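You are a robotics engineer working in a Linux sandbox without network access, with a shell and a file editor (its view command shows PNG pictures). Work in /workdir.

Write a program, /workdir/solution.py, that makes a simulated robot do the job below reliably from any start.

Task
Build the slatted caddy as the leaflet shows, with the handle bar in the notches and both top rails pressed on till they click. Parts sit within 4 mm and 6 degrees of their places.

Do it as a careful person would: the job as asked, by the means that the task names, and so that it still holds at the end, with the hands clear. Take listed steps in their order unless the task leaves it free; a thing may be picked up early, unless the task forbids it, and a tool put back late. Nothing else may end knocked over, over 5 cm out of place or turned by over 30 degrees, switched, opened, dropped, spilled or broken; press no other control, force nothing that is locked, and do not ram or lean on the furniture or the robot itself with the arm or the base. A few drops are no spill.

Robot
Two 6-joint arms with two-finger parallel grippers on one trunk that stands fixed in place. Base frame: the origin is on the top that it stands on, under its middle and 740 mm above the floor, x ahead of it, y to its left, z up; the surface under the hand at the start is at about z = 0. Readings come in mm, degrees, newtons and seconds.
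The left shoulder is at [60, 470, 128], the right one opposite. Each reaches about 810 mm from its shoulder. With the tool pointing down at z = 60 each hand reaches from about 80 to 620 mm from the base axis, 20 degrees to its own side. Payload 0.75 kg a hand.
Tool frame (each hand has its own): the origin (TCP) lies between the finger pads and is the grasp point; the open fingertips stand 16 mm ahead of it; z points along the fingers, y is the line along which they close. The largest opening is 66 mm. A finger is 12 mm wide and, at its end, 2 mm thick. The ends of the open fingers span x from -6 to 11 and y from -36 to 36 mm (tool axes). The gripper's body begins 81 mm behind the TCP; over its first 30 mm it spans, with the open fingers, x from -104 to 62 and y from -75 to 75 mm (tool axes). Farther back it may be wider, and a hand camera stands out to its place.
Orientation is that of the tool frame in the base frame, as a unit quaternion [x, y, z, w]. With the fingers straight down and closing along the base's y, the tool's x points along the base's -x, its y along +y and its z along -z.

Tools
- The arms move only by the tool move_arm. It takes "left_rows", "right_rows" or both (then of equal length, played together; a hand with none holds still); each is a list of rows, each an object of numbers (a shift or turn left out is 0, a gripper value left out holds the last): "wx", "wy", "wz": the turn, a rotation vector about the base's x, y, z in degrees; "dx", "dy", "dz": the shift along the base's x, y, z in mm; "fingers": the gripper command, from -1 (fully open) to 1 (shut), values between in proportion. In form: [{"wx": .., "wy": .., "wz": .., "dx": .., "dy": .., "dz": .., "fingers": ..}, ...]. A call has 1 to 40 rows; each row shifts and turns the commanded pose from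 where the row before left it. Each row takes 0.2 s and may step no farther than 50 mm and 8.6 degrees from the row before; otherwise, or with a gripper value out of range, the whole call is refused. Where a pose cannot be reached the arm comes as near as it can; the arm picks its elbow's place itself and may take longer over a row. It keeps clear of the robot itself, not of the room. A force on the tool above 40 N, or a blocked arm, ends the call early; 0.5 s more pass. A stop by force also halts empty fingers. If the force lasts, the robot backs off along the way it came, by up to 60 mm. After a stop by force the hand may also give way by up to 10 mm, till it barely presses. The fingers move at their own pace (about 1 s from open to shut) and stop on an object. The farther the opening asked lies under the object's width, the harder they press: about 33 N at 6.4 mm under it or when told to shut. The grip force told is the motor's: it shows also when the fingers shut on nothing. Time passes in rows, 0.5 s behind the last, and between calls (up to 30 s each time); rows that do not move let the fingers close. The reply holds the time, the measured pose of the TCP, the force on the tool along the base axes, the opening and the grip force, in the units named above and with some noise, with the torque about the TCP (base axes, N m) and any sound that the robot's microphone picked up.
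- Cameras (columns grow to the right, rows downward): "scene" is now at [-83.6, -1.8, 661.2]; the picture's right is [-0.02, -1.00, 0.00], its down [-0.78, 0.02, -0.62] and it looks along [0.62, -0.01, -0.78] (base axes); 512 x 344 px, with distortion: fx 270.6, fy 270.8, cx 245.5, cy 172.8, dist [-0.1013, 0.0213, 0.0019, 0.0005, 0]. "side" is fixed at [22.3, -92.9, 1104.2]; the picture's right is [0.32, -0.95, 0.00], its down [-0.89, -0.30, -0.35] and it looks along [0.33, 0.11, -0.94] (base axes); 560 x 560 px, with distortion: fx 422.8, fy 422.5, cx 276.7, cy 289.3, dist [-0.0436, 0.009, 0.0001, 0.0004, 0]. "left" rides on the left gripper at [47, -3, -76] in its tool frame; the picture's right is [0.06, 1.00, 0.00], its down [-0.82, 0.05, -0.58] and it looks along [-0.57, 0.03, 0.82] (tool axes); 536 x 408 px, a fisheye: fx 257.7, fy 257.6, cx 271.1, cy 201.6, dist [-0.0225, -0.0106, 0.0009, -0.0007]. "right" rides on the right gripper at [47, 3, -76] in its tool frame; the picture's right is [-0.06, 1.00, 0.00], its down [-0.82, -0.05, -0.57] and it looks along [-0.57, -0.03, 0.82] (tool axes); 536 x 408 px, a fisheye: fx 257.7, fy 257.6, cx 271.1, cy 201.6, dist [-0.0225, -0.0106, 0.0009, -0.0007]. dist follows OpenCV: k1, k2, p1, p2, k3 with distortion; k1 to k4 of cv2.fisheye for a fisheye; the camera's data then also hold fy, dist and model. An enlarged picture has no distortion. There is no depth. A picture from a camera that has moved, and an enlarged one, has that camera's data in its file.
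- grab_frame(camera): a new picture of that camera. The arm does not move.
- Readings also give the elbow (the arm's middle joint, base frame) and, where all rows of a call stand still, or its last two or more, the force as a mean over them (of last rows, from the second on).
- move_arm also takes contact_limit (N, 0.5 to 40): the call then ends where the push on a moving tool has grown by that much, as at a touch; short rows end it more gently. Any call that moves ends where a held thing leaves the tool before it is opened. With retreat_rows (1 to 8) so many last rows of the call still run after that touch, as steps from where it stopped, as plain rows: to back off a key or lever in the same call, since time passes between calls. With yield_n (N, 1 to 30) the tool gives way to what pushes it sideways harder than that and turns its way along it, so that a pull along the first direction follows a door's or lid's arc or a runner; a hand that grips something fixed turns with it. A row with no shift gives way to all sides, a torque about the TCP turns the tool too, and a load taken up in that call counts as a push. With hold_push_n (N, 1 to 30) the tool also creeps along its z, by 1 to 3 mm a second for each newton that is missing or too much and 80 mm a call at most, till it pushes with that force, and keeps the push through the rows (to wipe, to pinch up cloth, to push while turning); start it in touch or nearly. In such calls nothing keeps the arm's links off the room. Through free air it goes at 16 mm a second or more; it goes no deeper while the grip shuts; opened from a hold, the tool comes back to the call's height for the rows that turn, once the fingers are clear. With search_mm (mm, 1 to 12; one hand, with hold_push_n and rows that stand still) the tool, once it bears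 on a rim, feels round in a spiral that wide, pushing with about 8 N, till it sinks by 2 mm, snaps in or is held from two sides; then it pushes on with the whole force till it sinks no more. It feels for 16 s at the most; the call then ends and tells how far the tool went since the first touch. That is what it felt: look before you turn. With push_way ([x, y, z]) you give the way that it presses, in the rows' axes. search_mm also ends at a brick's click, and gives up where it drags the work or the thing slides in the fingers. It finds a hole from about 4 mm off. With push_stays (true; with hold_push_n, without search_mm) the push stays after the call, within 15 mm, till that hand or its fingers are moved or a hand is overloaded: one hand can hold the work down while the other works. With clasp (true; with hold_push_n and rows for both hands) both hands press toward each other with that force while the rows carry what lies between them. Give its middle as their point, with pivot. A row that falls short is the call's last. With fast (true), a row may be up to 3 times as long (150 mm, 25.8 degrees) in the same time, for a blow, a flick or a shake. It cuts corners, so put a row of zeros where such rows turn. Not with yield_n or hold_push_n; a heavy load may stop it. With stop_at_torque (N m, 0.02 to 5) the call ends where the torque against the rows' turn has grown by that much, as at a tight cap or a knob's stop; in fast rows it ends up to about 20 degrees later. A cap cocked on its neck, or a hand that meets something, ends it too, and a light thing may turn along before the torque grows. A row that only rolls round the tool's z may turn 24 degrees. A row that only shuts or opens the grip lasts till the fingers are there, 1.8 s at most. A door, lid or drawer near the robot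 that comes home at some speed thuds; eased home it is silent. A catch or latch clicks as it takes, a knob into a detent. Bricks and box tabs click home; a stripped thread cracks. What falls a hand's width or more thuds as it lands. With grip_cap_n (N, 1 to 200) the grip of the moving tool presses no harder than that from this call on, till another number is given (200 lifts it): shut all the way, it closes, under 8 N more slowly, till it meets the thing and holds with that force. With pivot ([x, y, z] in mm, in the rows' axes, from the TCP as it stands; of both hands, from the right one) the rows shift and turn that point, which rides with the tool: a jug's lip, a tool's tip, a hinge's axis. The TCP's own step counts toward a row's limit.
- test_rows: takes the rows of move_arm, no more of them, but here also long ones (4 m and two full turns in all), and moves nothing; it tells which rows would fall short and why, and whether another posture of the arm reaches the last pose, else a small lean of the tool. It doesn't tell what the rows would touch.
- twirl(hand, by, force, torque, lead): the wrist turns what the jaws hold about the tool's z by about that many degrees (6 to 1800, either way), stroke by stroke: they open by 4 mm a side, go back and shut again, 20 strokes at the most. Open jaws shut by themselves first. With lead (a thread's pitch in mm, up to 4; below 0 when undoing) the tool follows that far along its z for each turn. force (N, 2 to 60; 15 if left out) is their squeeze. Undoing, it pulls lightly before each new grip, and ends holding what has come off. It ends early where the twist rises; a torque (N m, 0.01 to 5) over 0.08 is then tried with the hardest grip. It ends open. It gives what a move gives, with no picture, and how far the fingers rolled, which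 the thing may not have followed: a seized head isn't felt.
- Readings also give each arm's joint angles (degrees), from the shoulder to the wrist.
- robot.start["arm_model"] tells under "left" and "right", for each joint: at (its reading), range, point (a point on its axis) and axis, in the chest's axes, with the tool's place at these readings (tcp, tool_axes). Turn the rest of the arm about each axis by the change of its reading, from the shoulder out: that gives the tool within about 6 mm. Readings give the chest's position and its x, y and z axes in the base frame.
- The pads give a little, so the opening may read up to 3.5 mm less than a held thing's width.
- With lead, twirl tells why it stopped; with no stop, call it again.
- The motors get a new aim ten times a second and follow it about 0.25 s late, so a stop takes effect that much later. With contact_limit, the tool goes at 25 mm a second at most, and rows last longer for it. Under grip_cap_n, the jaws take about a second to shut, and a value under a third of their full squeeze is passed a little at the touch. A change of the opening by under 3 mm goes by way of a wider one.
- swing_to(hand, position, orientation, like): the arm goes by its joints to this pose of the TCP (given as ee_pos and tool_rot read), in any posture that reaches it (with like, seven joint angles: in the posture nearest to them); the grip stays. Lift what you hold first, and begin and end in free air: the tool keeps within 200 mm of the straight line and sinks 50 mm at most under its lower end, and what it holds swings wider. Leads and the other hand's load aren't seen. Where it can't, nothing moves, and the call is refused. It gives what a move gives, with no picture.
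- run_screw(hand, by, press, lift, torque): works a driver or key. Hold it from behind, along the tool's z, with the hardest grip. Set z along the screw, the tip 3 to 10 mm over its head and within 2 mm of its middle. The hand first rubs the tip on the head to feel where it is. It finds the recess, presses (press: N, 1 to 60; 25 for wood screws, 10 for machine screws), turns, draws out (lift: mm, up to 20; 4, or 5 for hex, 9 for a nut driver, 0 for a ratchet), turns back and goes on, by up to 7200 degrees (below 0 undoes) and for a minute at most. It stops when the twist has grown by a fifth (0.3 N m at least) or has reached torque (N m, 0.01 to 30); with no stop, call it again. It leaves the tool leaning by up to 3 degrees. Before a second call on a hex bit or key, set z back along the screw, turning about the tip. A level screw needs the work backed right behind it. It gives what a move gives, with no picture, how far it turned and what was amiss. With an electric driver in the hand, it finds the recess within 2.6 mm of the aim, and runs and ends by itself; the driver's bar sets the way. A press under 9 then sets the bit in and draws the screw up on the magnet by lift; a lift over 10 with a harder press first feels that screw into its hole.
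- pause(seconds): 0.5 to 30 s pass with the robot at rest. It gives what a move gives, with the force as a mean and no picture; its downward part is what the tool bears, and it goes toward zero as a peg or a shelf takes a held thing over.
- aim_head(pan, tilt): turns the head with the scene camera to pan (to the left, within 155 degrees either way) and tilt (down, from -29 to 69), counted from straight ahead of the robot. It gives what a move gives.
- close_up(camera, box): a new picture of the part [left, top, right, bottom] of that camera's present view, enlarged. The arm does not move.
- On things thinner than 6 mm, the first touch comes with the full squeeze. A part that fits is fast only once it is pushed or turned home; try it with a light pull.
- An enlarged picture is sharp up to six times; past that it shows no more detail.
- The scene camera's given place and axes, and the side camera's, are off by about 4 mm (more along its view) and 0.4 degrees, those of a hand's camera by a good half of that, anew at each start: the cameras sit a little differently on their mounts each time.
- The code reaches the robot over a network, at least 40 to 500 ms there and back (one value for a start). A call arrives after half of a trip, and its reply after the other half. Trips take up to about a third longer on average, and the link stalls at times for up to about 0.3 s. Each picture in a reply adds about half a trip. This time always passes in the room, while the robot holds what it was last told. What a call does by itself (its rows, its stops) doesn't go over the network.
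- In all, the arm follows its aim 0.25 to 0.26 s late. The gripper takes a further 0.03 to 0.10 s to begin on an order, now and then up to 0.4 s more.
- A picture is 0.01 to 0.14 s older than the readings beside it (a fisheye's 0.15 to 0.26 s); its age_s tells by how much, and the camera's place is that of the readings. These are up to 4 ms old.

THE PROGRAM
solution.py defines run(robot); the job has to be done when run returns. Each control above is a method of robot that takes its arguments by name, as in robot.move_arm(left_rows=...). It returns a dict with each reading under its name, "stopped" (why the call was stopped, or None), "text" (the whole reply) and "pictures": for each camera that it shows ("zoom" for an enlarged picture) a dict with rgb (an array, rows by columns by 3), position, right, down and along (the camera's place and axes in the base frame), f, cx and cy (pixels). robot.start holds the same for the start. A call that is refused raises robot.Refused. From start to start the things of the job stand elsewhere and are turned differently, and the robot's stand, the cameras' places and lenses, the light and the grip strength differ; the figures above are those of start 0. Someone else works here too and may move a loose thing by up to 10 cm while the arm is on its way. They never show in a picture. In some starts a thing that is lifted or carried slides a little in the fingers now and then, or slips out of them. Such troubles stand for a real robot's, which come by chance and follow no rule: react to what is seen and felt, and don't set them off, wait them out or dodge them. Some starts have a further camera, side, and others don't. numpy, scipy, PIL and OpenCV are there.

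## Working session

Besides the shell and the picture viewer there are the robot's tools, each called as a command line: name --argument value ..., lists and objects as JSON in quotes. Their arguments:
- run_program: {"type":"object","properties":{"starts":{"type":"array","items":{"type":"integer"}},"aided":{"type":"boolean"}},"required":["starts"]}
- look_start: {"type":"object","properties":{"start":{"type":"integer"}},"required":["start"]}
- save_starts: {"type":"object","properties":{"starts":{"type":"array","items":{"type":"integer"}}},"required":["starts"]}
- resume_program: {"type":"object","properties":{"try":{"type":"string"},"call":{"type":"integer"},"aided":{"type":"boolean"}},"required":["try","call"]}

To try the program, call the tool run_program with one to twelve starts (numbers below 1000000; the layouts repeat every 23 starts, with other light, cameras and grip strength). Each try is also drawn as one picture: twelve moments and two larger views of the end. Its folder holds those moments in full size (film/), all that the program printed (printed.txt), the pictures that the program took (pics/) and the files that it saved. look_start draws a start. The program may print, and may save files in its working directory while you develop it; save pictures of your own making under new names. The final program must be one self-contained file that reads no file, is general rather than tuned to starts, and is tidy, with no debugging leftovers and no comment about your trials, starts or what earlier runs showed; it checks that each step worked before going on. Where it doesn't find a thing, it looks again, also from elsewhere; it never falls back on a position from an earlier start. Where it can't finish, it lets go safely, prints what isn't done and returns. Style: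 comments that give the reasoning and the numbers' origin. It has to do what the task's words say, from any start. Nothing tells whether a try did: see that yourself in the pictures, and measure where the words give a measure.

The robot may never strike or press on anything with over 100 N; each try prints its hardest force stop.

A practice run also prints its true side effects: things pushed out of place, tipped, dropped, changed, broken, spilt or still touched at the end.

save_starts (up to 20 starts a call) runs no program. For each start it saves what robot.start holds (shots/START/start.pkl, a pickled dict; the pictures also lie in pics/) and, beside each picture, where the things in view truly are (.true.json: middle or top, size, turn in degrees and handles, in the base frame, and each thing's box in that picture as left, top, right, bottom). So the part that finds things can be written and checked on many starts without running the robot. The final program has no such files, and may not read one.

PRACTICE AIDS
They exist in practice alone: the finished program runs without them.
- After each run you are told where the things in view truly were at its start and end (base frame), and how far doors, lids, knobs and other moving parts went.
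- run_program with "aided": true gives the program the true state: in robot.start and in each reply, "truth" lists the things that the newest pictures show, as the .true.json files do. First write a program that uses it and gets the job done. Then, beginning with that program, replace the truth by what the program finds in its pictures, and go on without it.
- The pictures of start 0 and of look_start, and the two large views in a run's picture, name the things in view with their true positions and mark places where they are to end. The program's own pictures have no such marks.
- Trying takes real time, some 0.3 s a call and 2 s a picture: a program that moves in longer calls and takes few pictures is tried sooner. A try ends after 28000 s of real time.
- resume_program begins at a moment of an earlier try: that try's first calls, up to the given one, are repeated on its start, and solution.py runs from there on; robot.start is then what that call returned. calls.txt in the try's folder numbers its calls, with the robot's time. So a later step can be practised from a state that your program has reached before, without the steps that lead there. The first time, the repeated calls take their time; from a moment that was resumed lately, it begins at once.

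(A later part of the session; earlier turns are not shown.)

```bash
cd /workdir && ls -la . dev runs
```

```text
.:
total 104
drwxr-xr-x  8 agent agent  4096 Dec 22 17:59 .
drwxr-xr-x 22 root  root   4096 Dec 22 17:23 ..
drwxr-xr-x  3 agent agent  4096 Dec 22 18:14 dev
drwxr-xr-x  2 agent agent  4096 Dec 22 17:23 pics
drwxr-xr-x 17 agent agent  4096 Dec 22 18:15 runs
drwxr-xr-x 42 agent agent  4096 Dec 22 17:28 shots
-rw-r--r--  1 agent agent 66891 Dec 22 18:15 solution.py
drwxr-xr-x  3 agent agent  4096 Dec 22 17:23 start0
drwxr-xr-x  2 agent agent  4096 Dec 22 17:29 tools

dev:
total 116
drwxr-xr-x 3 agent agent  4096 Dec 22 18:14 .
drwxr-xr-x 8 agent agent  4096 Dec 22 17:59 ..
drwxr-xr-x 2 agent agent  4096 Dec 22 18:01 __pycache__
-rw-r--r-- 1 agent agent   393 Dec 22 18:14 build.py
-rw-r--r-- 1 agent agent  4104 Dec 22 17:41 exp_common.py
-rw-r--r-- 1 agent agent   543 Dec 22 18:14 fit.py
-rw-r--r-- 1 agent agent  2196 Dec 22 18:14 load.py
-rw-r--r-- 1 agent agent 11215 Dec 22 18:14 p1_geom.py
-rw-r--r-- 1 agent agent 15983 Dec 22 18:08 p2_vision.py
-rw-r--r-- 1 agent agent 11658 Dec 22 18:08 p3_arm.py
-rw-r--r-- 1 agent agent 24942 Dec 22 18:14 p4_job.py
-rw-r--r-- 1 agent agent  9506 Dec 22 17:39 vis0.py
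-rw-r--r-- 1 agent agent  3081 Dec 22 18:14 wrap.py

runs:
total 68
drwxr-xr-x 17 agent agent 4096 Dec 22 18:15 .
drwxr-xr-x  8 agent agent 4096 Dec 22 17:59 ..
drwxr-xr-x  4 agent agent 4096 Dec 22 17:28 003_start0
drwxr-xr-x  4 agent agent 4096 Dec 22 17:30 004_start0
drwxr-xr-x  4 agent agent 4096 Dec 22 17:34 005_start0
drwxr-xr-x  4 agent agent 4096 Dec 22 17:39 006_start0
drwxr-xr-x  4 agent agent 4096 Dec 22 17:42 007_start0
drwxr-xr-x  4 agent agent 4096 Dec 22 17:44 008_start0
drwxr-xr-x  4 agent agent 4096 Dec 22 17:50 009_start0
drwxr-xr-x  4 agent agent 4096 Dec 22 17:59 010_start100
drwxr-xr-x  4 agent agent 4096 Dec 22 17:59 010_start101
drwxr-xr-x  4 agent agent 4096 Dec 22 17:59 010_start102
drwxr-xr-x  4 agent agent 4096 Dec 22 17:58 010_start103
drwxr-xr-x  4 agent agent 4096 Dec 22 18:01 011_start100
drwxr-xr-x  4 agent agent 4096 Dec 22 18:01 011_start101
drwxr-xr-x  4 agent agent 4096 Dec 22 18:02 012_start101
drwxr-xr-x  5 agent agent 4096 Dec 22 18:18 013_start13
```

```bash
cd /workdir && cat dev/p1_geom.py
```

```text
"""Builds the slatted caddy: eight slats, the handle bar and two top rails.

The fits are tight (a 12 mm slat in a 13.3 mm groove) and the arms' readings are off by up to
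a centimetre, so all aiming is done by sight. One Kalman filter holds the places of the parts
together with the errors of the arms and cameras; each picture updates it by matching the
edges of simple box models. Lengths are in mm, angles in degrees, forces in N.
"""
from itertools import product

import cv2
import numpy as np
from scipy.spatial.transform import Rotation

X, Y, Z = np.eye(3)


# ------------------------------------------------------------------------------------ poses

def pose(place=(0, 0, 0), turn=(0, 0, 0)):
    """4 x 4 pose of a place and a rotation vector. Like all below, it works on stacks too."""
    place, turn = np.broadcast_arrays(np.asarray(place, float), np.asarray(turn, float))
    m = np.zeros(place.shape[:-1] + (4, 4))
    rotation = Rotation.from_rotvec(turn.reshape(-1, 3).copy(), degrees=True)
    m[..., :3, :3] = rotation.as_matrix().reshape(place.shape + (3,))
    m[..., :3, 3] = place
    m[..., 3, 3] = 1
    return m


def about(axis, angle):
    return pose(turn=np.multiply.outer(angle, axis))


def inv(m):
    return np.linalg.inv(m)


def moved(m, points):
    return points @ np.swapaxes(m[..., :3, :3], -1, -2) + m[..., None, :3, 3]


def change(a, b):
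    """Shift and rotation vector, in the common axes, that take pose a to pose b."""
    turn = Rotation.from_matrix(b[:3, :3] @ a[:3, :3].T).as_rotvec(degrees=True)
    return np.r_[b[:3, 3] - a[:3, 3], turn]


def changed(a, step):
    """The reverse of change()."""
    m = pose(turn=step[..., 3:]) @ a
    m[..., :3, 3] = a[..., :3, 3] + step[..., :3]
    return m


def on_table(x, y, yaw):
    x, y, yaw = np.broadcast_arrays(x, y, yaw)
    return pose(np.stack([x, y, 0 * x], -1), np.multiply.outer(yaw, Z))


def heading(m):
    return np.degrees(np.arctan2(m[..., 1, 0], m[..., 0, 0]))


def norm(v):
    return np.linalg.norm(v, axis=-1)


def unit(v):
    return v / (norm(v)[..., None] + 1e-12)


def sin(angle):
    return np.sin(np.radians(angle))


def grid(*axes):
    return np.stack(np.meshgrid(*axes, indexing="ij"), -1).reshape(-1, len(axes))


# ----------------------------------------------------------------------------------- shapes

def box(x, y, z):
    """Low and high corner from three spans; a single number is a span centred on zero."""
    return np.array([(-s / 2, s / 2) if np.isscalar(s) else sorted(s) for s in (x, y, z)]).T


def fill(boxes, step, inset=0.0):
    """Points throughout the boxes, at most step apart."""
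    return np.vstack([grid(*[np.linspace(a + inset, b - inset, int((b - a) / step) + 2)
                             for a, b in one.T]) for one in boxes])


def distance(points, boxes):
    """From each point to the nearest box; negative inside of one."""
    out = np.maximum(boxes[:, 0] - points[..., None, :], points[..., None, :] - boxes[:, 1])
    return (norm(np.maximum(out, 0)) + np.minimum(out.max(-1), 0)).min(-1)


def entry(start, rays, boxes):
    """How many ray lengths from start each ray first enters a box (inf if never)."""
    ends = (boxes - start) / np.where(np.abs(rays) < 1e-9, 1e-9, rays)[:, None, None]
    into, out = ends.min(2).max(-1), ends.max(2).min(-1)
    return np.where((into < out) & (into > 0), into, np.inf).min(1)


class Shape:
    """A union of boxes. A wooden one also has points along its outer edges, for matching."""

    def __init__(self, boxes, bevel=None, unmatched=()):
        self.boxes = np.array([*boxes, *unmatched])
        self.hull = np.array([self.boxes[:, 0].min(0), self.boxes[:, 1].max(0)])
        self.size = self.hull[1] - self.hull[0]
        self.bevel = bevel
        self.wooden = bevel is not None
        if self.wooden:
            self.trace_edges(np.array(boxes))

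    def trace_edges(self, boxes):
        rows = []
        for number, (one, a, i, j) in enumerate(product(boxes, range(3), (0, 1), (0, 1))):
            b, c = (a + 1) % 3, (a + 2) % 3
            way, first, second = np.eye(3)[[a, b, c]]
            low, high = one[:, a]
            for s in np.linspace(low + 2.5, high - 2.5, min(int((high - low) / 3), 30)):
                rows.append(np.r_[s * way + one[i, b] * first + one[j, c] * second, way,
                                  (2 * i - 1) * first, (2 * j - 1) * second, number])
        rows = np.array(rows)
        # An outer edge has air in three of the four quadrants round it.
        for u, v in (1, -1), (-1, 1), (1, 1):
            beside = rows[:, :3] + 0.2 * (u * rows[:, 6:9] + v * rows[:, 9:12])
            rows = rows[distance(beside, boxes) > 0]
        self.points, self.ways, *self.faces = np.split(rows[:, :12], 4, axis=1)
        self.edge = rows[:, 12].astype(int)

    def outline(self, eye):
        """Per edge point: where the rounded edge shows from the eye, its outward direction,
        whether it faces the eye, and whether it is a rim (else a crease of two seen faces)."""
        a, b = self.faces
        sight = unit(eye - self.points)
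        ca, cb = (sight * a).sum(1), (sight * b).sum(1)
        rim = ca * cb < 0
        out = unit(np.where(rim[:, None], np.abs(cb)[:, None] * a + np.abs(ca)[:, None] * b, a + b))
        return self.points + self.bevel * (out - a - b), out, (ca > 0) | (cb > 0), rim


# The caddy, measured by fitting these models to close pictures. The base's origin is under
# its plate, each other part's in its middle; x runs along the length and z up.
PLATE_TOP, POST_TOP, PEG_TOP = 15.0, 105.0, 119.0
POST_X, POST_Y, POST = 100.0, 62.0, 34.0
GROOVE_WIDTH, GROOVE_DEPTH = 13.3, 8.0
PEG_X, PEG_Y = 103.0, 65.0
SLAT_HEIGHT, SLAT_THICK = 45.0, 12.0
NOTCH_WIDTH, NOTCH_DEPTH = 21.0, 17.0
CORNERS = list(product((-1, 1), repeat=2))


def base_shape():
    boxes, pegs = [box(240, 164, (0, PLATE_TOP))], []
    face, wall, floor = POST / 2, GROOVE_WIDTH / 2, GROOVE_DEPTH - POST / 2
    for sx, sy in CORNERS:
        # A post is its core and the cheeks of the grooves in its two inner faces.
        for x, y in [((floor, face), (floor, face)), ((-face, floor), (wall, face)),
                     ((wall, face), (-face, floor)), ((-face, -wall), (-face, -wall))]:
            boxes.append(box(sx * np.add(POST_X, x), sy * np.add(POST_Y, y), (PLATE_TOP, POST_TOP)))
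        pegs.append(box(8, 8, (POST_TOP, PEG_TOP)) + (sx * PEG_X, sy * PEG_Y, 0))
    return Shape(boxes, 1.0, pegs)


def notched_shape():
    top = SLAT_HEIGHT / 2
    horns = [box((s * NOTCH_WIDTH / 2, s * 52), SLAT_THICK, SLAT_HEIGHT) for s in (-1, 1)]
    return Shape([box(NOTCH_WIDTH, SLAT_THICK, (-top, top - NOTCH_DEPTH)), *horns], 1.0)


SLOTS = 52.0 * np.arange(-1.5, 2)  # where a holder's four slats stand, along its y
HOLDER_FLOOR = 8.0


def holder_shape(width):
    ribs = [box(width, (y + s * 7, y + s * 13), (0, 20)) for y in SLOTS for s in (-1, 1)]
    return Shape([box(width, 200, (0, HOLDER_FLOOR)), *ribs])


SHAPES = {
    "base": base_shape(),
    "long slat": Shape([box(179, SLAT_THICK, SLAT_HEIGHT)], 1.0),
    "end slat": Shape([box(104, SLAT_THICK, SLAT_HEIGHT)], 1.0),
    "notched slat": notched_shape(),
    "handle bar": Shape([box(186, 28, 17), box((93, 106), 20, 17), box((-93, -106), 20, 17)], 1.5),
    "top rail": Shape([box(164, 40, 15)], 1.5),
    "long holder": holder_shape(140),
    "end holder": holder_shape(80),
    # An A3 sheet, from the middle of its lower edge; the thickness stands for its prop.
    "leaflet": Shape([box((0, 60), 420, (0, 297))]),
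}
LEAFLET_LEAN = 27.0
TABLE = box((-20, 730), (-660, 520), (-1, 0))  # the part of it on which things may lie

# The robot, read off pictures of it; only good enough to tell what it hides or would hit.
POLE = Shape([box(90, 90, (0, 25)), box((-45, 28), 60, (0, 110)), box((-75, 5), 55, (110, 230))])
PEDESTAL = Shape([box(190, 110, (0, 20)), box(110, 190, (0, 20)), box(150, 150, (0, 20)),
                  box(110, 110, (0, 80)), box(70, 100, (0, 155))])
UPPER_ARM = Shape([box(40, 60, (0, 320)), box((-20, 85), 100, (275, 325))])
FOREARM = Shape([box(45, 50, (0, 320)), box(50, 80, (200, 320))])
WRIST = Shape([box(44, 156, (-104, -81)), box((30, 64), 34, (-99, -79)),
               box((-135, 0), 44, (-155, -103)), box(76, 80, (-225, -100))])


def finger_shape(opening):
    """The two tapering fingers as stairs: z span, x span, and y span beyond the pad."""
    stairs = [((16, 4), (-5, 10), (0, 5)), ((4, -10), (-10, 13), (0, 10)),
              ((-10, -25), (-17, 19), (1, 15)), ((-25, -40), (-25, 26), (3, 21)),
              ((-40, -81), (-31, 31), (5, 32))]
    return Shape([box(x, s * np.add(opening / 2, y), z) for z, x, y in stairs for s in (-1, 1)])


# ------------------------------------------------------------------------------- kinematics

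# From the start's arm model: the elbow is 300 along and 60 across the upper arm, the forearm
# is 300 long, and the TCP 199.8 beyond the wrist.
ELBOW, FOREARM_LENGTH, HAND_LENGTH = np.array([60.0, 0, 300]), 300.0, 199.8
JOINT_RANGE = np.array([[-175, -104, 15, -175, 8, -175], [175, 70, 178, 175, 126, 175]])
DOWN = about(Y, 180)  # the tool pointing straight down


class Chain:
    """Forward and inverse kinematics of one arm, elbow up and wrist bent down."""

    def __init__(self, side):
        self.sense = -1 if side == "left" else 1  # the left arm's roll joints are mirrored
        self.shoulder = np.array([60, -470.0 * self.sense, 128])

    def links(self, q):
        """Frames of the upper arm, the forearm and the tool."""
        q, roll = np.moveaxis(np.asarray(q, float), -1, 0), self.sense * Z
        upper = pose(self.shoulder) @ about(roll, q[0]) @ about(Y, q[1])
        fore = upper @ pose(ELBOW) @ about(Y, q[2])
        wrist = fore @ pose(FOREARM_LENGTH * Z) @ about(roll, q[3]) @ about(Y, q[4])
        return upper, fore, wrist @ about(roll, q[5]) @ pose(HAND_LENGTH * Z)

    def tool(self, q):
        return self.links(q)[2]

    def wrist(self, tool):
        """The wrist's place, from the shoulder."""
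        return tool[..., :3, 3] - HAND_LENGTH * tool[..., :3, 2] - self.shoulder

    def solve(self, tool):
        """Joint angles for a tool pose; too far a pose gives a straight elbow, out of range."""
        w, upper, kink = self.wrist(tool), norm(ELBOW), np.arctan2(ELBOW[0], ELBOW[2])
        cosine = (norm(w) ** 2 - upper ** 2 - FOREARM_LENGTH ** 2) / (2 * upper * FOREARM_LENGTH)
        bend = np.arccos(np.clip(cosine, -1, 1))
        lean = np.arctan2(norm(w[..., :2]), w[..., 2]) - np.arctan2(
            FOREARM_LENGTH * np.sin(bend), upper + FOREARM_LENGTH * np.cos(bend))
        pan = np.arctan2(w[..., 1], w[..., 0])
        r = about(Y, -np.degrees(lean + bend)) @ about(Z, -np.degrees(pan)) @ tool
        return np.degrees(np.stack([
            self.sense * pan, lean - kink, bend + kink,
            self.sense * np.arctan2(r[..., 1, 2], r[..., 0, 2]),
            np.arccos(np.clip(r[..., 2, 2], -1, 1)),
            self.sense * np.arctan2(r[..., 2, 1], -r[..., 2, 0])], -1))


def joint_room(q):
    """Degrees left to the nearest joint limit."""
    return np.minimum(q - JOINT_RANGE[0], JOINT_RANGE[1] - q).min(-1)
```

```bash
cd /workdir && cat dev/p2_vision.py
```

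```text
# ----------------------------------------------------------------------------------- seeing

class Picture:
    """An enlarged, hence undistorted, picture. camera.at() gives the camera's true pose."""

    def __init__(self, data, camera):
        self.camera, self.f = camera, data["f"]
        self.centre = np.array([data["cx"], data["cy"]])
        self.size = np.array(data["rgb"].shape[1::-1])
        rgb = cv2.GaussianBlur(data["rgb"].astype(np.float32), (0, 0), 0.7)
        self.light = rgb.mean(2)
        # Wood is the only warm thing on the teal table, in sun and in shade alike.
        warm = rgb[..., 0] - rgb[..., 1:].mean(2)
        self.warmth = warm / (self.light + 15)
        self.layers = np.dstack([self.light, warm, cv2.GaussianBlur(self.light, (0, 0), 3) + 15])

    def pixels(self, points):
        """Of points in the camera's frame."""
        return points[..., :2] / np.maximum(points[..., 2:], 1e-3) * self.f + self.centre

    def shows(self, pixels, border=3):
        return ((pixels > border) & (pixels < self.size - 1 - border)).all(-1)

    def steps(self, pixels, normals, reach, free):
        """The four clearest edges within reach along each normal: offsets and strengths (0..1).

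        A free rim, which has no wood behind it, must be a fall in warmth. That ignores shadows
        and grain. Any other edge is wood on wood and may be a step of either kind and sign.
        """
        span = np.arange(-int(reach.max()) - 2, int(reach.max()) + 2.1, 0.5)
        line = pixels[:, None] + span[:, None] * normals[:, None]
        along = normals[:, None, ::-1] * (1, -1)
        profile = np.mean([cv2.remap(self.layers, (line + k * along).astype(np.float32), None,
                                     cv2.INTER_LINEAR, borderMode=cv2.BORDER_REPLICATE)
                           for k in (-1.5, 0, 1.5)], 0)
        light, warm = np.moveaxis(np.gradient(profile[..., :2], 0.5, axis=1) / profile[..., 2:], 2, 0)
        step = np.where(free[:, None], -warm, np.hypot(0.6 * light, warm))
        before, step, after, span = step[:, :-2], step[:, 1:-1], step[:, 2:], span[1:-1]
        peak = (step > before) & (step >= after) & (np.abs(span) < reach[:, None])
        offset = span + 0.25 * (before - after) / np.minimum(before - 2 * step + after, -1e-9)
        # Grain and noise change by about 1 % a pixel, a clear edge by 6 % or more.
        step = np.maximum(step * peak - 0.008, 0)
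        strength = step / (step + 0.04)
        best = np.argsort(-strength * np.exp(-(span / reach[:, None]) ** 2), axis=1)[:, :4]
        return np.take_along_axis(offset, best, 1), np.take_along_axis(strength, best, 1)


class Edges:
    """The model edges that a picture should show, and the steps found near each point."""

    def __init__(self, world, picture, things, state, root, spread):
        camera = picture.camera.at(state)
        bodies = world.bodies(state)
        nudged = state + 0.01 * root.T  # for the slopes, by each independent error in turn
        to_camera = inv(picture.camera.at(nudged))
        columns = []
        for number, thing in enumerate(things):
            shape, frame = thing.shape, thing.at(state)
            view = inv(camera) @ frame
            points, out, facing, rim = shape.outline(inv(view)[:3, 3])
            seen = moved(view, points)
            pixels, scale = picture.pixels(seen), picture.f / np.maximum(seen[:, 2], 1)
            i = np.flatnonzero(facing & (seen[:, 2] > 20) & picture.shows(pixels))
            corner = shape.points[i] + 0.3 * (shape.faces[0][i] + shape.faces[1][i])
            i = i[cast(bodies, camera[:3, 3], moved(frame, corner))[0] > 0.999]
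            beside = points[i] + out[i] * (1.2 + 1.5 / scale[i, None])
            depth, wooden = cast(bodies, camera[:3, 3], moved(frame, beside))
            way = picture.pixels(moved(view, points[i] + shape.ways[i])) - pixels[i]
            normal = unit(way)[:, ::-1] * (1, -1)
            outward = picture.pixels(moved(view, beside)) - pixels[i]
            normal *= np.where((normal * outward).sum(1) < 0, -1, 1)[:, None]
            shifts = picture.pixels(moved(to_camera @ thing.at(nudged), points[i])) - pixels[i]
            keep = depth > 0.98  # else something nearer crowds the edge
            columns.append([column[keep] for column in (
                pixels[i], normal, scale[i], rim[i], rim[i] & ~wooden, np.full(len(i), number),
                1000 * number + shape.edge[i], (shifts * normal).sum(-1).T / 0.01,
                np.minimum(norm(way) / scale[i], 1))])
        (self.pixels, self.normals, self.scale, self.rim, self.free, self.owner, self.edge,
         self.slopes, self.stretch) = (np.concatenate(column) for column in zip(*columns))
        self.trust = np.where(self.free, 1.0, np.where(self.rim, 0.5, 0.2)) * self.stretch
        if len(self.pixels):
            self.reach = np.minimum(3 * spread * norm(self.slopes) + 3 + self.scale, 90)
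            self.offsets, self.strengths = picture.steps(
                self.pixels, self.normals, self.reach, self.free)

    def pull(self, shift, slack):
        """For points shifted along their normals: how well a step lies within slack (mm) of
        each, where it lies, and that slack in pixels."""
        width = np.hypot(slack * self.scale, 0.8)
        near = self.strengths * np.exp(-0.5 * ((self.offsets - shift[..., None]) / width[:, None]) ** 2)
        return near.sum(-1), (near * self.offsets).sum(-1) / (near.sum(-1) + 1e-12), width

    def search(self, error, spread):
        """The best step of the errors, by narrowing in from 48 starts, as the nearest edges
        need not be the right ones. Only the eight ways that move the edges most are tried."""
        ways = np.linalg.svd(self.slopes, full_matrices=False)[2][:8]
        slopes, before = self.slopes @ ways.T, ways @ error
        steps = spread * np.random.default_rng(0).normal(size=(48, len(ways)))
        steps[0] = 0
        widest = max(0.6 * spread * np.median(norm(slopes) / self.scale), 0.8)
        for slack in np.geomspace(widest, 0.5, 10):
            match, target, width = self.pull(steps @ slopes.T, slack)
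            # Points along one edge are not independent: a third of them count.
            weighted = (self.trust / 3 * match / (match + 0.15) / width ** 2)[..., None] * slopes
            steps = np.linalg.solve(np.eye(len(ways)) + slopes.T @ weighted,
                                    (target[:, None] @ weighted - before).swapaxes(1, 2))[..., 0]
        match = self.pull(steps @ slopes.T, 0.5)[0]
        score = np.log1p(match / 0.15) @ self.trust / 3 - 0.5 * norm(steps + before) ** 2
        return steps[score.argmax()] @ ways

    def refine(self, error):
        """Least-squares step of the errors, and the information that the picture gives."""
        step = np.zeros(len(error))
        group = np.unique(self.edge, return_inverse=True)[1]
        member = np.eye(group.max() + 1)[group].T
        # Light on the bevel shifts a whole edge by some tenths of a mm, least so a free rim.
        bias = np.hypot(np.where(self.free, 0.25, np.where(self.rim, 0.4, 0.8)) * self.scale, 0.25)
        for slack in 0.6, 0.4, 0.3, 0.3:
            match, target, _ = self.pull(self.slopes @ step, slack)
            weight = self.trust * match ** 2 / (match ** 2 + 0.1) / 0.6 ** 2
            shared = member * weight * bias
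            shared /= np.sqrt(1 + shared @ bias)[:, None]
            common = shared @ self.slopes
            information = self.slopes.T * weight @ self.slopes - common.T @ common
            gain = self.slopes.T @ (weight * target) - common.T @ (shared @ target)
            step = np.linalg.solve(np.eye(len(error)) + information, gain - error)
        return step, information

    def support(self, step, which):
        """The share of these points' rims that the picture bears out (0 if there are few)."""
        match = self.pull(self.slopes @ step, 0.6)[0]
        weight = (self.trust * self.rim * which) ** 2
        return weight @ np.minimum(match / 0.25, 1) / weight.sum() if weight.sum() > 2 else 0.0


def cast(bodies, eye, points):
    """Along the sight lines through the points: where the first body is met (1 is at the
    point, inf nowhere), and whether that body is wooden."""
    depth, wooden = np.full(len(points), np.inf), np.zeros(len(points), bool)
    for _, frame, shape in bodies:
        start, rays = (eye - frame[:3, 3]) @ frame[:3, :3], (points - eye) @ frame[:3, :3]
        i = np.arange(len(points))
        if distance(start, shape.hull[None]) > 0:
            i = i[entry(start, rays, shape.hull[None]) < depth]
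        met = entry(start, rays[i], shape.boxes)
        i, met = i[met < depth[i]], met[met < depth[i]]
        depth[i], wooden[i] = met, shape.wooden
    return depth, wooden


class Thing:
    """Anything with an uncertain pose: a nominal pose on a parent (None is the table), and six
    errors in the parent's axes that live in the world's state."""

    def __init__(self, world, kind):
        self.world, self.kind, self.shape = world, kind, SHAPES.get(kind)
        self.errors = world.add_errors(np.zeros(6))
        self.parent = self.nominal = None

    def put(self, parent, nominal, sigmas):
        self.parent, self.nominal = parent, nominal
        self.world.forget(self.errors, sigmas)

    def local(self, state=None):
        return changed(self.nominal, (self.world.state if state is None else state)[..., self.errors])

    def at(self, state=None):
        return self.parent.at(state) @ self.local(state) if self.parent else self.local(state)

    @property
    def known(self):
        return self.nominal is not None and (not self.parent or self.parent.known)


class World:
    """The Kalman filter over all errors, and the bodies that hide and block."""

    def __init__(self):
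        self.state, self.covariance = np.zeros(0), np.zeros((0, 0))
        self.things, self.arms = [], []

    def add_errors(self, sigmas):
        errors = len(self.state) + np.arange(len(sigmas))
        self.state = np.pad(self.state, (0, len(sigmas)))
        self.covariance = np.pad(self.covariance, (0, len(sigmas)))
        self.loosen(errors, sigmas)
        return errors

    def add(self, kind):
        self.things.append(Thing(self, kind))
        return self.things[-1]

    def loosen(self, errors, sigmas):
        self.covariance[errors, errors] += np.square(sigmas)

    def forget(self, errors, sigmas, keep=0.0):
        """Lets the errors fade to the share keep, towards a fresh spread of sigmas."""
        self.state[errors] *= keep
        self.covariance[errors] *= keep
        self.covariance[:, errors] *= keep
        self.loosen(errors, np.multiply(sigmas, np.sqrt(1 - keep ** 2)))

    def bodies(self, state=None):
        """Owner, pose and shape of all that is known to be there."""
        things = [(thing, thing.at(state), thing.shape) for thing in self.things if thing.known]
        return things + [(None, pose(), POLE)] + [
            body for arm in self.arms for body in arm.bodies(state)]

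    def on(self, parent):
        return [thing for thing in self.things if thing.parent is parent and thing.known]

    def fit(self, picture, things, least=0.6):
        """Matches the things' edges in the picture. Returns the share of their rims that is
        found, and takes the fit into the state if that share is at least least."""
        values, vectors = np.linalg.eigh(self.covariance)
        root = (vectors * np.sqrt(np.maximum(values, 0)))[:, values > 1e-8]
        error = np.zeros(root.shape[1])  # in standard deviations
        for spread in 1.0, 0.35, 0.0:
            edges = Edges(self, picture, things, self.state + root @ error, root, spread)
            if len(edges.pixels) < 10:
                return 0.0
            step, information = (edges.search(error, spread), None) if spread else edges.refine(error)
            error += step
        support = edges.support(step, True)
        if support >= least:
            self.state = self.state + root @ error
            self.covariance = root @ np.linalg.solve(np.eye(len(error)) + information, root.T)
        return support

    def group(self, thing):
        """The wooden things that move as one with this thing."""
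        return [one for one in (thing, *self.on(thing)) if one.shape.wooden]

    def tint(self, picture):
        """Per pixel, how much warmer than the table it is; NaN where a known body shows."""
        camera = picture.camera.at()
        eye, shape = camera[:3, 3], -(-picture.size[::-1] // 2)
        pixels = 2 * grid(*map(np.arange, shape))[:, ::-1] + 0.5
        ahead = moved(camera, np.c_[(pixels - picture.centre) / picture.f, np.ones(len(pixels))])
        known = np.isfinite(cast(self.bodies(), eye, ahead)[0])
        floor = eye + (ahead - eye) * eye[2] / np.maximum(eye[2] - ahead[:, 2:], 1e-6)
        table = ~known & (distance(floor, TABLE[None]) < 1)
        warmth = picture.warmth[::2, ::2].ravel()
        tint = picture.warmth - (np.percentile(warmth[table], 35) if table.any() else 0)
        known = cv2.dilate(known.reshape(shape).astype(np.uint8), np.ones((3, 3)))
        tint[cv2.resize(known, picture.size, interpolation=cv2.INTER_NEAREST) > 0] = np.nan
        return tint

    def guesses(self, picture, evidence, inner, outer, spots, yaws):
        """Poses on the table, best first, that put the inner points on evidence (-1..1) and
        the outer ones off it."""
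        view, evidence = inv(picture.camera.at()), np.nan_to_num(evidence)

        def mean(frames, points):
            seen = moved(view @ frames, points).astype(np.float32)
            pixels = picture.pixels(seen).astype(np.float32)
            return cv2.remap(evidence, pixels, None, cv2.INTER_LINEAR).mean(1)

        middle = (inner - inner.mean(0))[::4] * (0.3, 0.3, 1) + inner.mean(0)
        spots = spots[np.argsort(-mean(on_table(*spots.T, 0), middle))[:800]]
        frames = on_table(*spots.T[..., None], yaws)
        scores = np.concatenate([mean(row, inner) - 0.5 * mean(row, outer) for row in frames])
        frames = frames.reshape(-1, 4, 4)
        while scores.max() > 0.3:  # of 1.5 for a thing in full view
            best = frames[scores.argmax()]
            yield best
            scores[(norm(frames[:, :2, 3] - best[:2, 3]) < 25)
                   & (np.abs(sin(heading(frames) - heading(best))) < 0.25)] = 0

    def guess_wood(self, picture, points, rest):
        """Likely poses of a lost thing with these inner points, lying turned by rest."""
        points = moved(rest, points)
        low, high = points.min(0) - 14, points.max(0) + 14
        ring = fill([box((low[0], high[0]), (low[1], high[1]), (5, 5))], 12)
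        ring = ring[((ring == low) | (ring == high)).any(1)]
        # Grey is about 0.25 warmer than the table, the palest wood 0.35.
        evidence = np.clip((self.tint(picture) - 0.28) / 0.08, -1, 1)
        spots = grid(*[np.arange(*span, 9) for span in TABLE.T[:2]])
        for frame in self.guesses(picture, evidence, points, ring, spots, np.arange(0, 180, 6)):
            yield frame @ rest

    def guess_leaflet(self, picture):
        """The leaflet is only an obstacle. Its lower part, which stands out against the table,
        places it well enough. It faces the robot, and wood before it says nothing."""
        tint, rest = self.tint(picture), about(Y, LEAFLET_LEAN)
        evidence = np.where(tint > 0.45, 0, np.clip((tint - 0.14) / 0.07, -1, 1))
        inner = moved(rest, grid([0], np.linspace(-204, 204, 13), [6, 16, 50, 85, 120]))
        outer = np.r_[moved(rest, grid([0], [-232, -218, 218, 232], [6, 30, 60, 90])),
                      grid([-20, -8], np.linspace(-204, 204, 13), [0])]
        spots = grid(np.arange(350, 650, 10), np.arange(-300, 300, 12))
        for frame in self.guesses(picture, evidence, inner, outer, spots, np.arange(-24, 25, 3)):
            yield frame @ rest
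```

```bash
cd /workdir && cat dev/p3_arm.py
```

```text
# ----------------------------------------------------------------------------------- moving

class Trouble(Exception):
    """A step did not work out; the builder looks round and tries again."""


def camera_pose(data):
    axes = Rotation.from_matrix(np.array([data["right"], data["down"], data["along"]]).T)
    return pose(data["position"], axes.as_rotvec(degrees=True))


def raised(m, height):
    return pose(height * Z) @ m


def levers(q):
    """Gravity's lever on each joint, in link lengths."""
    upper, fore = sin(q[..., 1] + 11), sin(q[..., 1] + q[..., 2])
    none = np.zeros_like(fore)
    return np.stack([none, upper + fore, fore, none, sin(q[..., [1, 2, 4]].sum(-1)), none], -1)


# Measured by comparing commands with readings: a joint stops short of its aim by its friction
# (taken a little small, so that corrections don't overshoot) and sags by so much per lever.
FRICTION = np.array([0.23, 0.6, 0.5, 0.16, 0.13, 0.25])
SAG = np.array([0, 0.65, 0.7, 0, 0, 0])
UNMODELLED = np.array([0.8, 0.8, 0.8, 0.2, 0.2, 0.2])  # what joint offsets don't explain
PARK = np.array([-25.0, -25, 105, 0, 100, 0])  # high and turned outwards: it hides no part


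class Arm(Chain):
    """One arm: where it truly is, and moves that make up for its soft, sticky joints.

    q is the joints' reading and goal the reading that is wanted. The command is ahead of the
    goal by the sag, by lead (friction, the way each joint last went) and by a learnt trim.
    """

    def __init__(self, robot, world, side):
        super().__init__(side)
        self.robot, self.world, self.side = robot, world, side
        # The task tells of 2 to 6 degrees at the hand; pictures put nearly all at the wrist.
        self.offsets = world.add_errors([0.5, 0.5, 0.5, 2.5, 2.5, 2.5])
        self.give = world.add_errors([0, 0.4, 0.4, 0, 0.5, 0])
        self.rest = world.add_errors(UNMODELLED)
        self.q = None
        self.read(robot.start)
        self.camera = Thing(world, "camera")
        mount = inv(self.tool(self.q)) @ camera_pose(robot.start["pictures"][side])
        self.camera.put(self, mount, [2, 2, 2, 0.25, 0.25, 0.25])
        self.command = self.tool(self.q)
        self.goal, self.lead, self.trim = self.q, np.zeros(6), np.zeros(6)
        self.known = True
        world.arms.append(self)

    def read(self, reply):
        self.reply, self.opening = reply, reply[self.side + "_opening"]
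        self.force = np.array(reply.get(self.side + "_mean force", reply[self.side + "_force"]))
        turn = Rotation.from_quat(reply[self.side + "_tool_rot"]).as_rotvec(degrees=True)
        self.note(pose(reply[self.side + "_ee_pos"], turn))

    def note(self, reading):
        """Takes a new reading of the tool. The unmodelled error changes over some 15 cm."""
        if self.q is not None:
            step = change(self.tool(self.q), reading)
            self.world.forget(self.rest, UNMODELLED, np.exp(-norm(step[:3]) / 150 - norm(step[3:]) / 60))
        self.q = self.solve(reading)

    def misread(self, q, state):
        return state[..., self.offsets] + state[..., self.give] * (levers(q) - levers(PARK))

    def at(self, state=None):
        """The tool's true pose."""
        state = self.world.state if state is None else state
        return changed(self.tool(self.q + self.misread(self.q, state)), state[..., self.rest])

    def joints(self, tool):
        """The reading at which the tool truly has this pose."""
        q = self.solve(changed(tool, -self.world.state[self.rest]))
        return q - self.misread(q, self.world.state)

    def bodies(self, state=None):
        upper, fore, _ = self.links(self.q)
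        tool, foot = self.at(state), pose(self.shoulder * (1, 1, 0))
        return [(None, foot, PEDESTAL), (self, upper, UPPER_ARM), (self, fore, FOREARM),
                (self, tool, WRIST), (self, tool, finger_shape(self.opening))]

    @property
    def load(self):
        return next(iter(self.world.on(self)), None)

    def clearance(self, q, opening, skip=()):
        """For each reading q, the room that would be left round the arm and its load."""
        _, fore, tool = self.links(q + self.misread(q, self.world.state))
        parts = [(tool, fill(finger_shape(opening).boxes, 14), 0), (tool, fill(WRIST.boxes, 25), 5),
                 (fore, fill(FOREARM.boxes, 45), 10)]
        if self.load:
            parts.append((tool @ self.load.local(), fill(self.load.shape.boxes, 14), 0))
        points = np.concatenate([moved(frame, cloud) for frame, cloud, _ in parts], -2)
        margin = np.concatenate([np.full(len(cloud), extra) for _, cloud, extra in parts])
        room = np.minimum(points[..., 2] + 3, 40)  # fingertips may come close to the table
        for owner, frame, shape in self.world.bodies():
            if owner is None or owner not in (self, self.load, *skip):
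                local = moved(inv(frame), points)
                near = distance(local, shape.hull[None]) < room
                room[near] = np.minimum(room[near], distance(local[near], shape.boxes))
        return (room - margin).min(-1)

    def rows(self, poses):
        """Rows from the present command through the poses, within a row's limits."""
        rows, last = [], self.command
        for one in poses:
            step, last = change(last, one), one
            count = 1 + int(max(norm(step[:3]) / 49, norm(step[3:]) / 8.4))
            rows += count * [dict(zip(("dx", "dy", "dz", "wx", "wy", "wz"), (step / count).tolist()))]
        return rows

    def send(self, rows, **options):
        self.read(self.robot.move_arm(**{self.side + "_rows": rows}, **options))
        return self.reply["stopped"]

    def follow(self, path, pressing=False, **options):
        """Moves the goal through the path of readings. Returns why it was stopped, or None."""
        aims = []
        for q in path:
            step, self.goal = q - self.goal, q
            self.lead = np.where(np.abs(step) > 0.015, FRICTION * np.sign(step), self.lead)
            aims.append(q + self.lead + self.trim - SAG * levers(q))
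        poses = self.tool(aims)
        rows = self.rows(poses) + 2 * [{"dz": 0.0}]  # two still rows let the wrist settle
        passed, self.command = np.r_[self.command[None], poses], poses[-1]
        for first in range(0, len(rows), 40):
            stopped = self.send(rows[first:first + 40], **options)
            if stopped:
                self.resume(passed, stopped)
                return stopped
        if not pressing:
            self.trim, self.goal = self.trim + self.goal - self.q, self.q
        return None

    def resume(self, passed, stopped):
        """After a stop the command is the measured pose, or the nearest one on the rows' line."""
        self.command = self.tool(self.q)
        if "row's line" in stopped:
            line = np.array([changed(a, share * change(a, b)) for a, b in zip(passed, passed[1:])
                             for share in np.linspace(0, 1, 12)])
            self.command = line[norm(line[:, :3, 3] - self.command[:3, 3]).argmin()]
        self.goal = self.q
        self.lead = self.solve(self.command) - self.q - self.trim + SAG * levers(self.q)

    def swing(self, q):
        """A move with an absolute command, which clears any error in keeping count of the rows."""
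        self.command = self.tool(q - SAG * levers(q))
        self.read(self.robot.swing_to(
            hand=self.side, position=self.command[:3, 3].tolist(), like=np.insert(q, 2, 0).tolist(),
            orientation=Rotation.from_matrix(self.command[:3, :3]).as_quat().tolist()))
        self.goal, self.lead, self.trim = self.q, q - self.q, np.zeros(6)

    def line(self, tool, pace):
        """Readings along the straight way from the goal to a true pose, pace mm a row."""
        start, end = self.tool(self.goal), self.tool(self.joints(tool))
        step = change(start, end)
        count = int(max(norm(step[:3]), 4 * norm(step[3:])) / pace) + 1
        path = self.solve(changed(start, np.outer(np.arange(1, count + 1) / count, step)))
        if joint_room(path).min() < 0:
            raise Trouble(f"the {self.side} arm can't reach so far")
        return path

    def go(self, tool, pace=12, **options):
        """A straight move through free air."""
        stopped = self.follow(self.line(tool, pace), **options)
        if stopped or np.abs(self.trim).max() > 3:
            raise Trouble(f"the {self.side} arm was held up ({stopped})")

    def travel(self, q, skip=()):
        """A long move in joint space, bent upwards or inwards as far as obstacles ask for."""
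        def path(bend, shares):
            return self.goal + np.outer(shares, q - self.goal) + np.outer(sin(180 * shares), bend)

        bends = np.array([[0, -up, up - out, 0, out, 0] for up, out in [
            (0, 0), (4, 4), (8, 10), (20, 8), (16, 20), (35, 10), (45, 25)]])
        best, most = None, -np.inf
        for bend in bends:
            ways = path(bend, np.linspace(0, 1, 25))
            room = self.clearance(ways, self.opening, skip)
            # Where the ends themselves are tight, the way need be no freer near them.
            wanted = np.minimum(22, np.minimum(room[0] + np.arange(25) * 3,
                                               room[-1] + np.arange(25)[::-1] * 3) - 2)
            spare = min((room - wanted).min(), joint_room(ways).min(), 0)
            if spare > most:
                best, most = bend, spare
            if spare == 0:
                break
        tools = self.tool(path(best, np.linspace(0, 1, 25)))
        steps = np.array([change(a, b) for a, b in zip(tools, tools[1:])])
        count = 3 + int(max(norm(steps[:, :3]).sum() / 24, norm(steps[:, 3:]).sum() / 4.5))
        eased = (1 - np.cos(np.pi * np.arange(1, count + 1) / count)) / 2
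        stopped = self.follow(path(best, eased))
        if stopped or np.abs(self.trim).max() > 3:
            raise Trouble(f"the {self.side} arm was held up ({stopped})")

    def settle(self, tool, point=(0, 0, 0), within=0.5):
        """Brings a point of the tool frame to where this tool pose has it, within so many mm
        sideways. The big joints stick and jump by a millimetre or two, so the wrist does the
        last bit; that tilts the tool by under a degree."""
        def miss(q):
            return change(self.tool(q) @ pose(point), self.tool(self.joints(tool)) @ pose(point))

        for _ in range(3):
            off = miss(self.q)
            if abs(off[2]) < 1.3 and norm(off[:2]) < 2 + within and norm(off[3:5]) < 0.8:
                break
            step = self.joints(tool) - self.q
            self.follow([self.q + np.where(np.abs(step) > 0.1, step, 0)])
        level = [0, 1, 5]
        for _ in range(4):
            off = miss(self.q)
            if norm(off[:2]) < within and abs(off[5]) < within / 2.5:
                break
            slopes = np.array([off - miss(self.q + one) for one in np.eye(6)[3:]]).T
            step = np.r_[0, 0, 0, np.linalg.solve(slopes[level], off[level])].clip(-1.5, 1.5)
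            self.follow([self.q + np.where(np.abs(step) > 0.04, step, 0)])

    def fingers(self, opening):
        self.send([{"fingers": float(np.clip(1 - opening / 33, -1, 1))}])

    def refuses(self, path):
        """Whether the robot's own check (reach, and keeping clear of itself) fails on the path."""
        last, rows = self.command, []
        for one in self.tool(path):
            step, last = change(last, one), one
            rows.append(dict(zip(("dx", "dy", "dz", "wx", "wy", "wz"), step.tolist())))
        return "short" in self.robot.test_rows(**{self.side + "_rows": rows})["text"]
```

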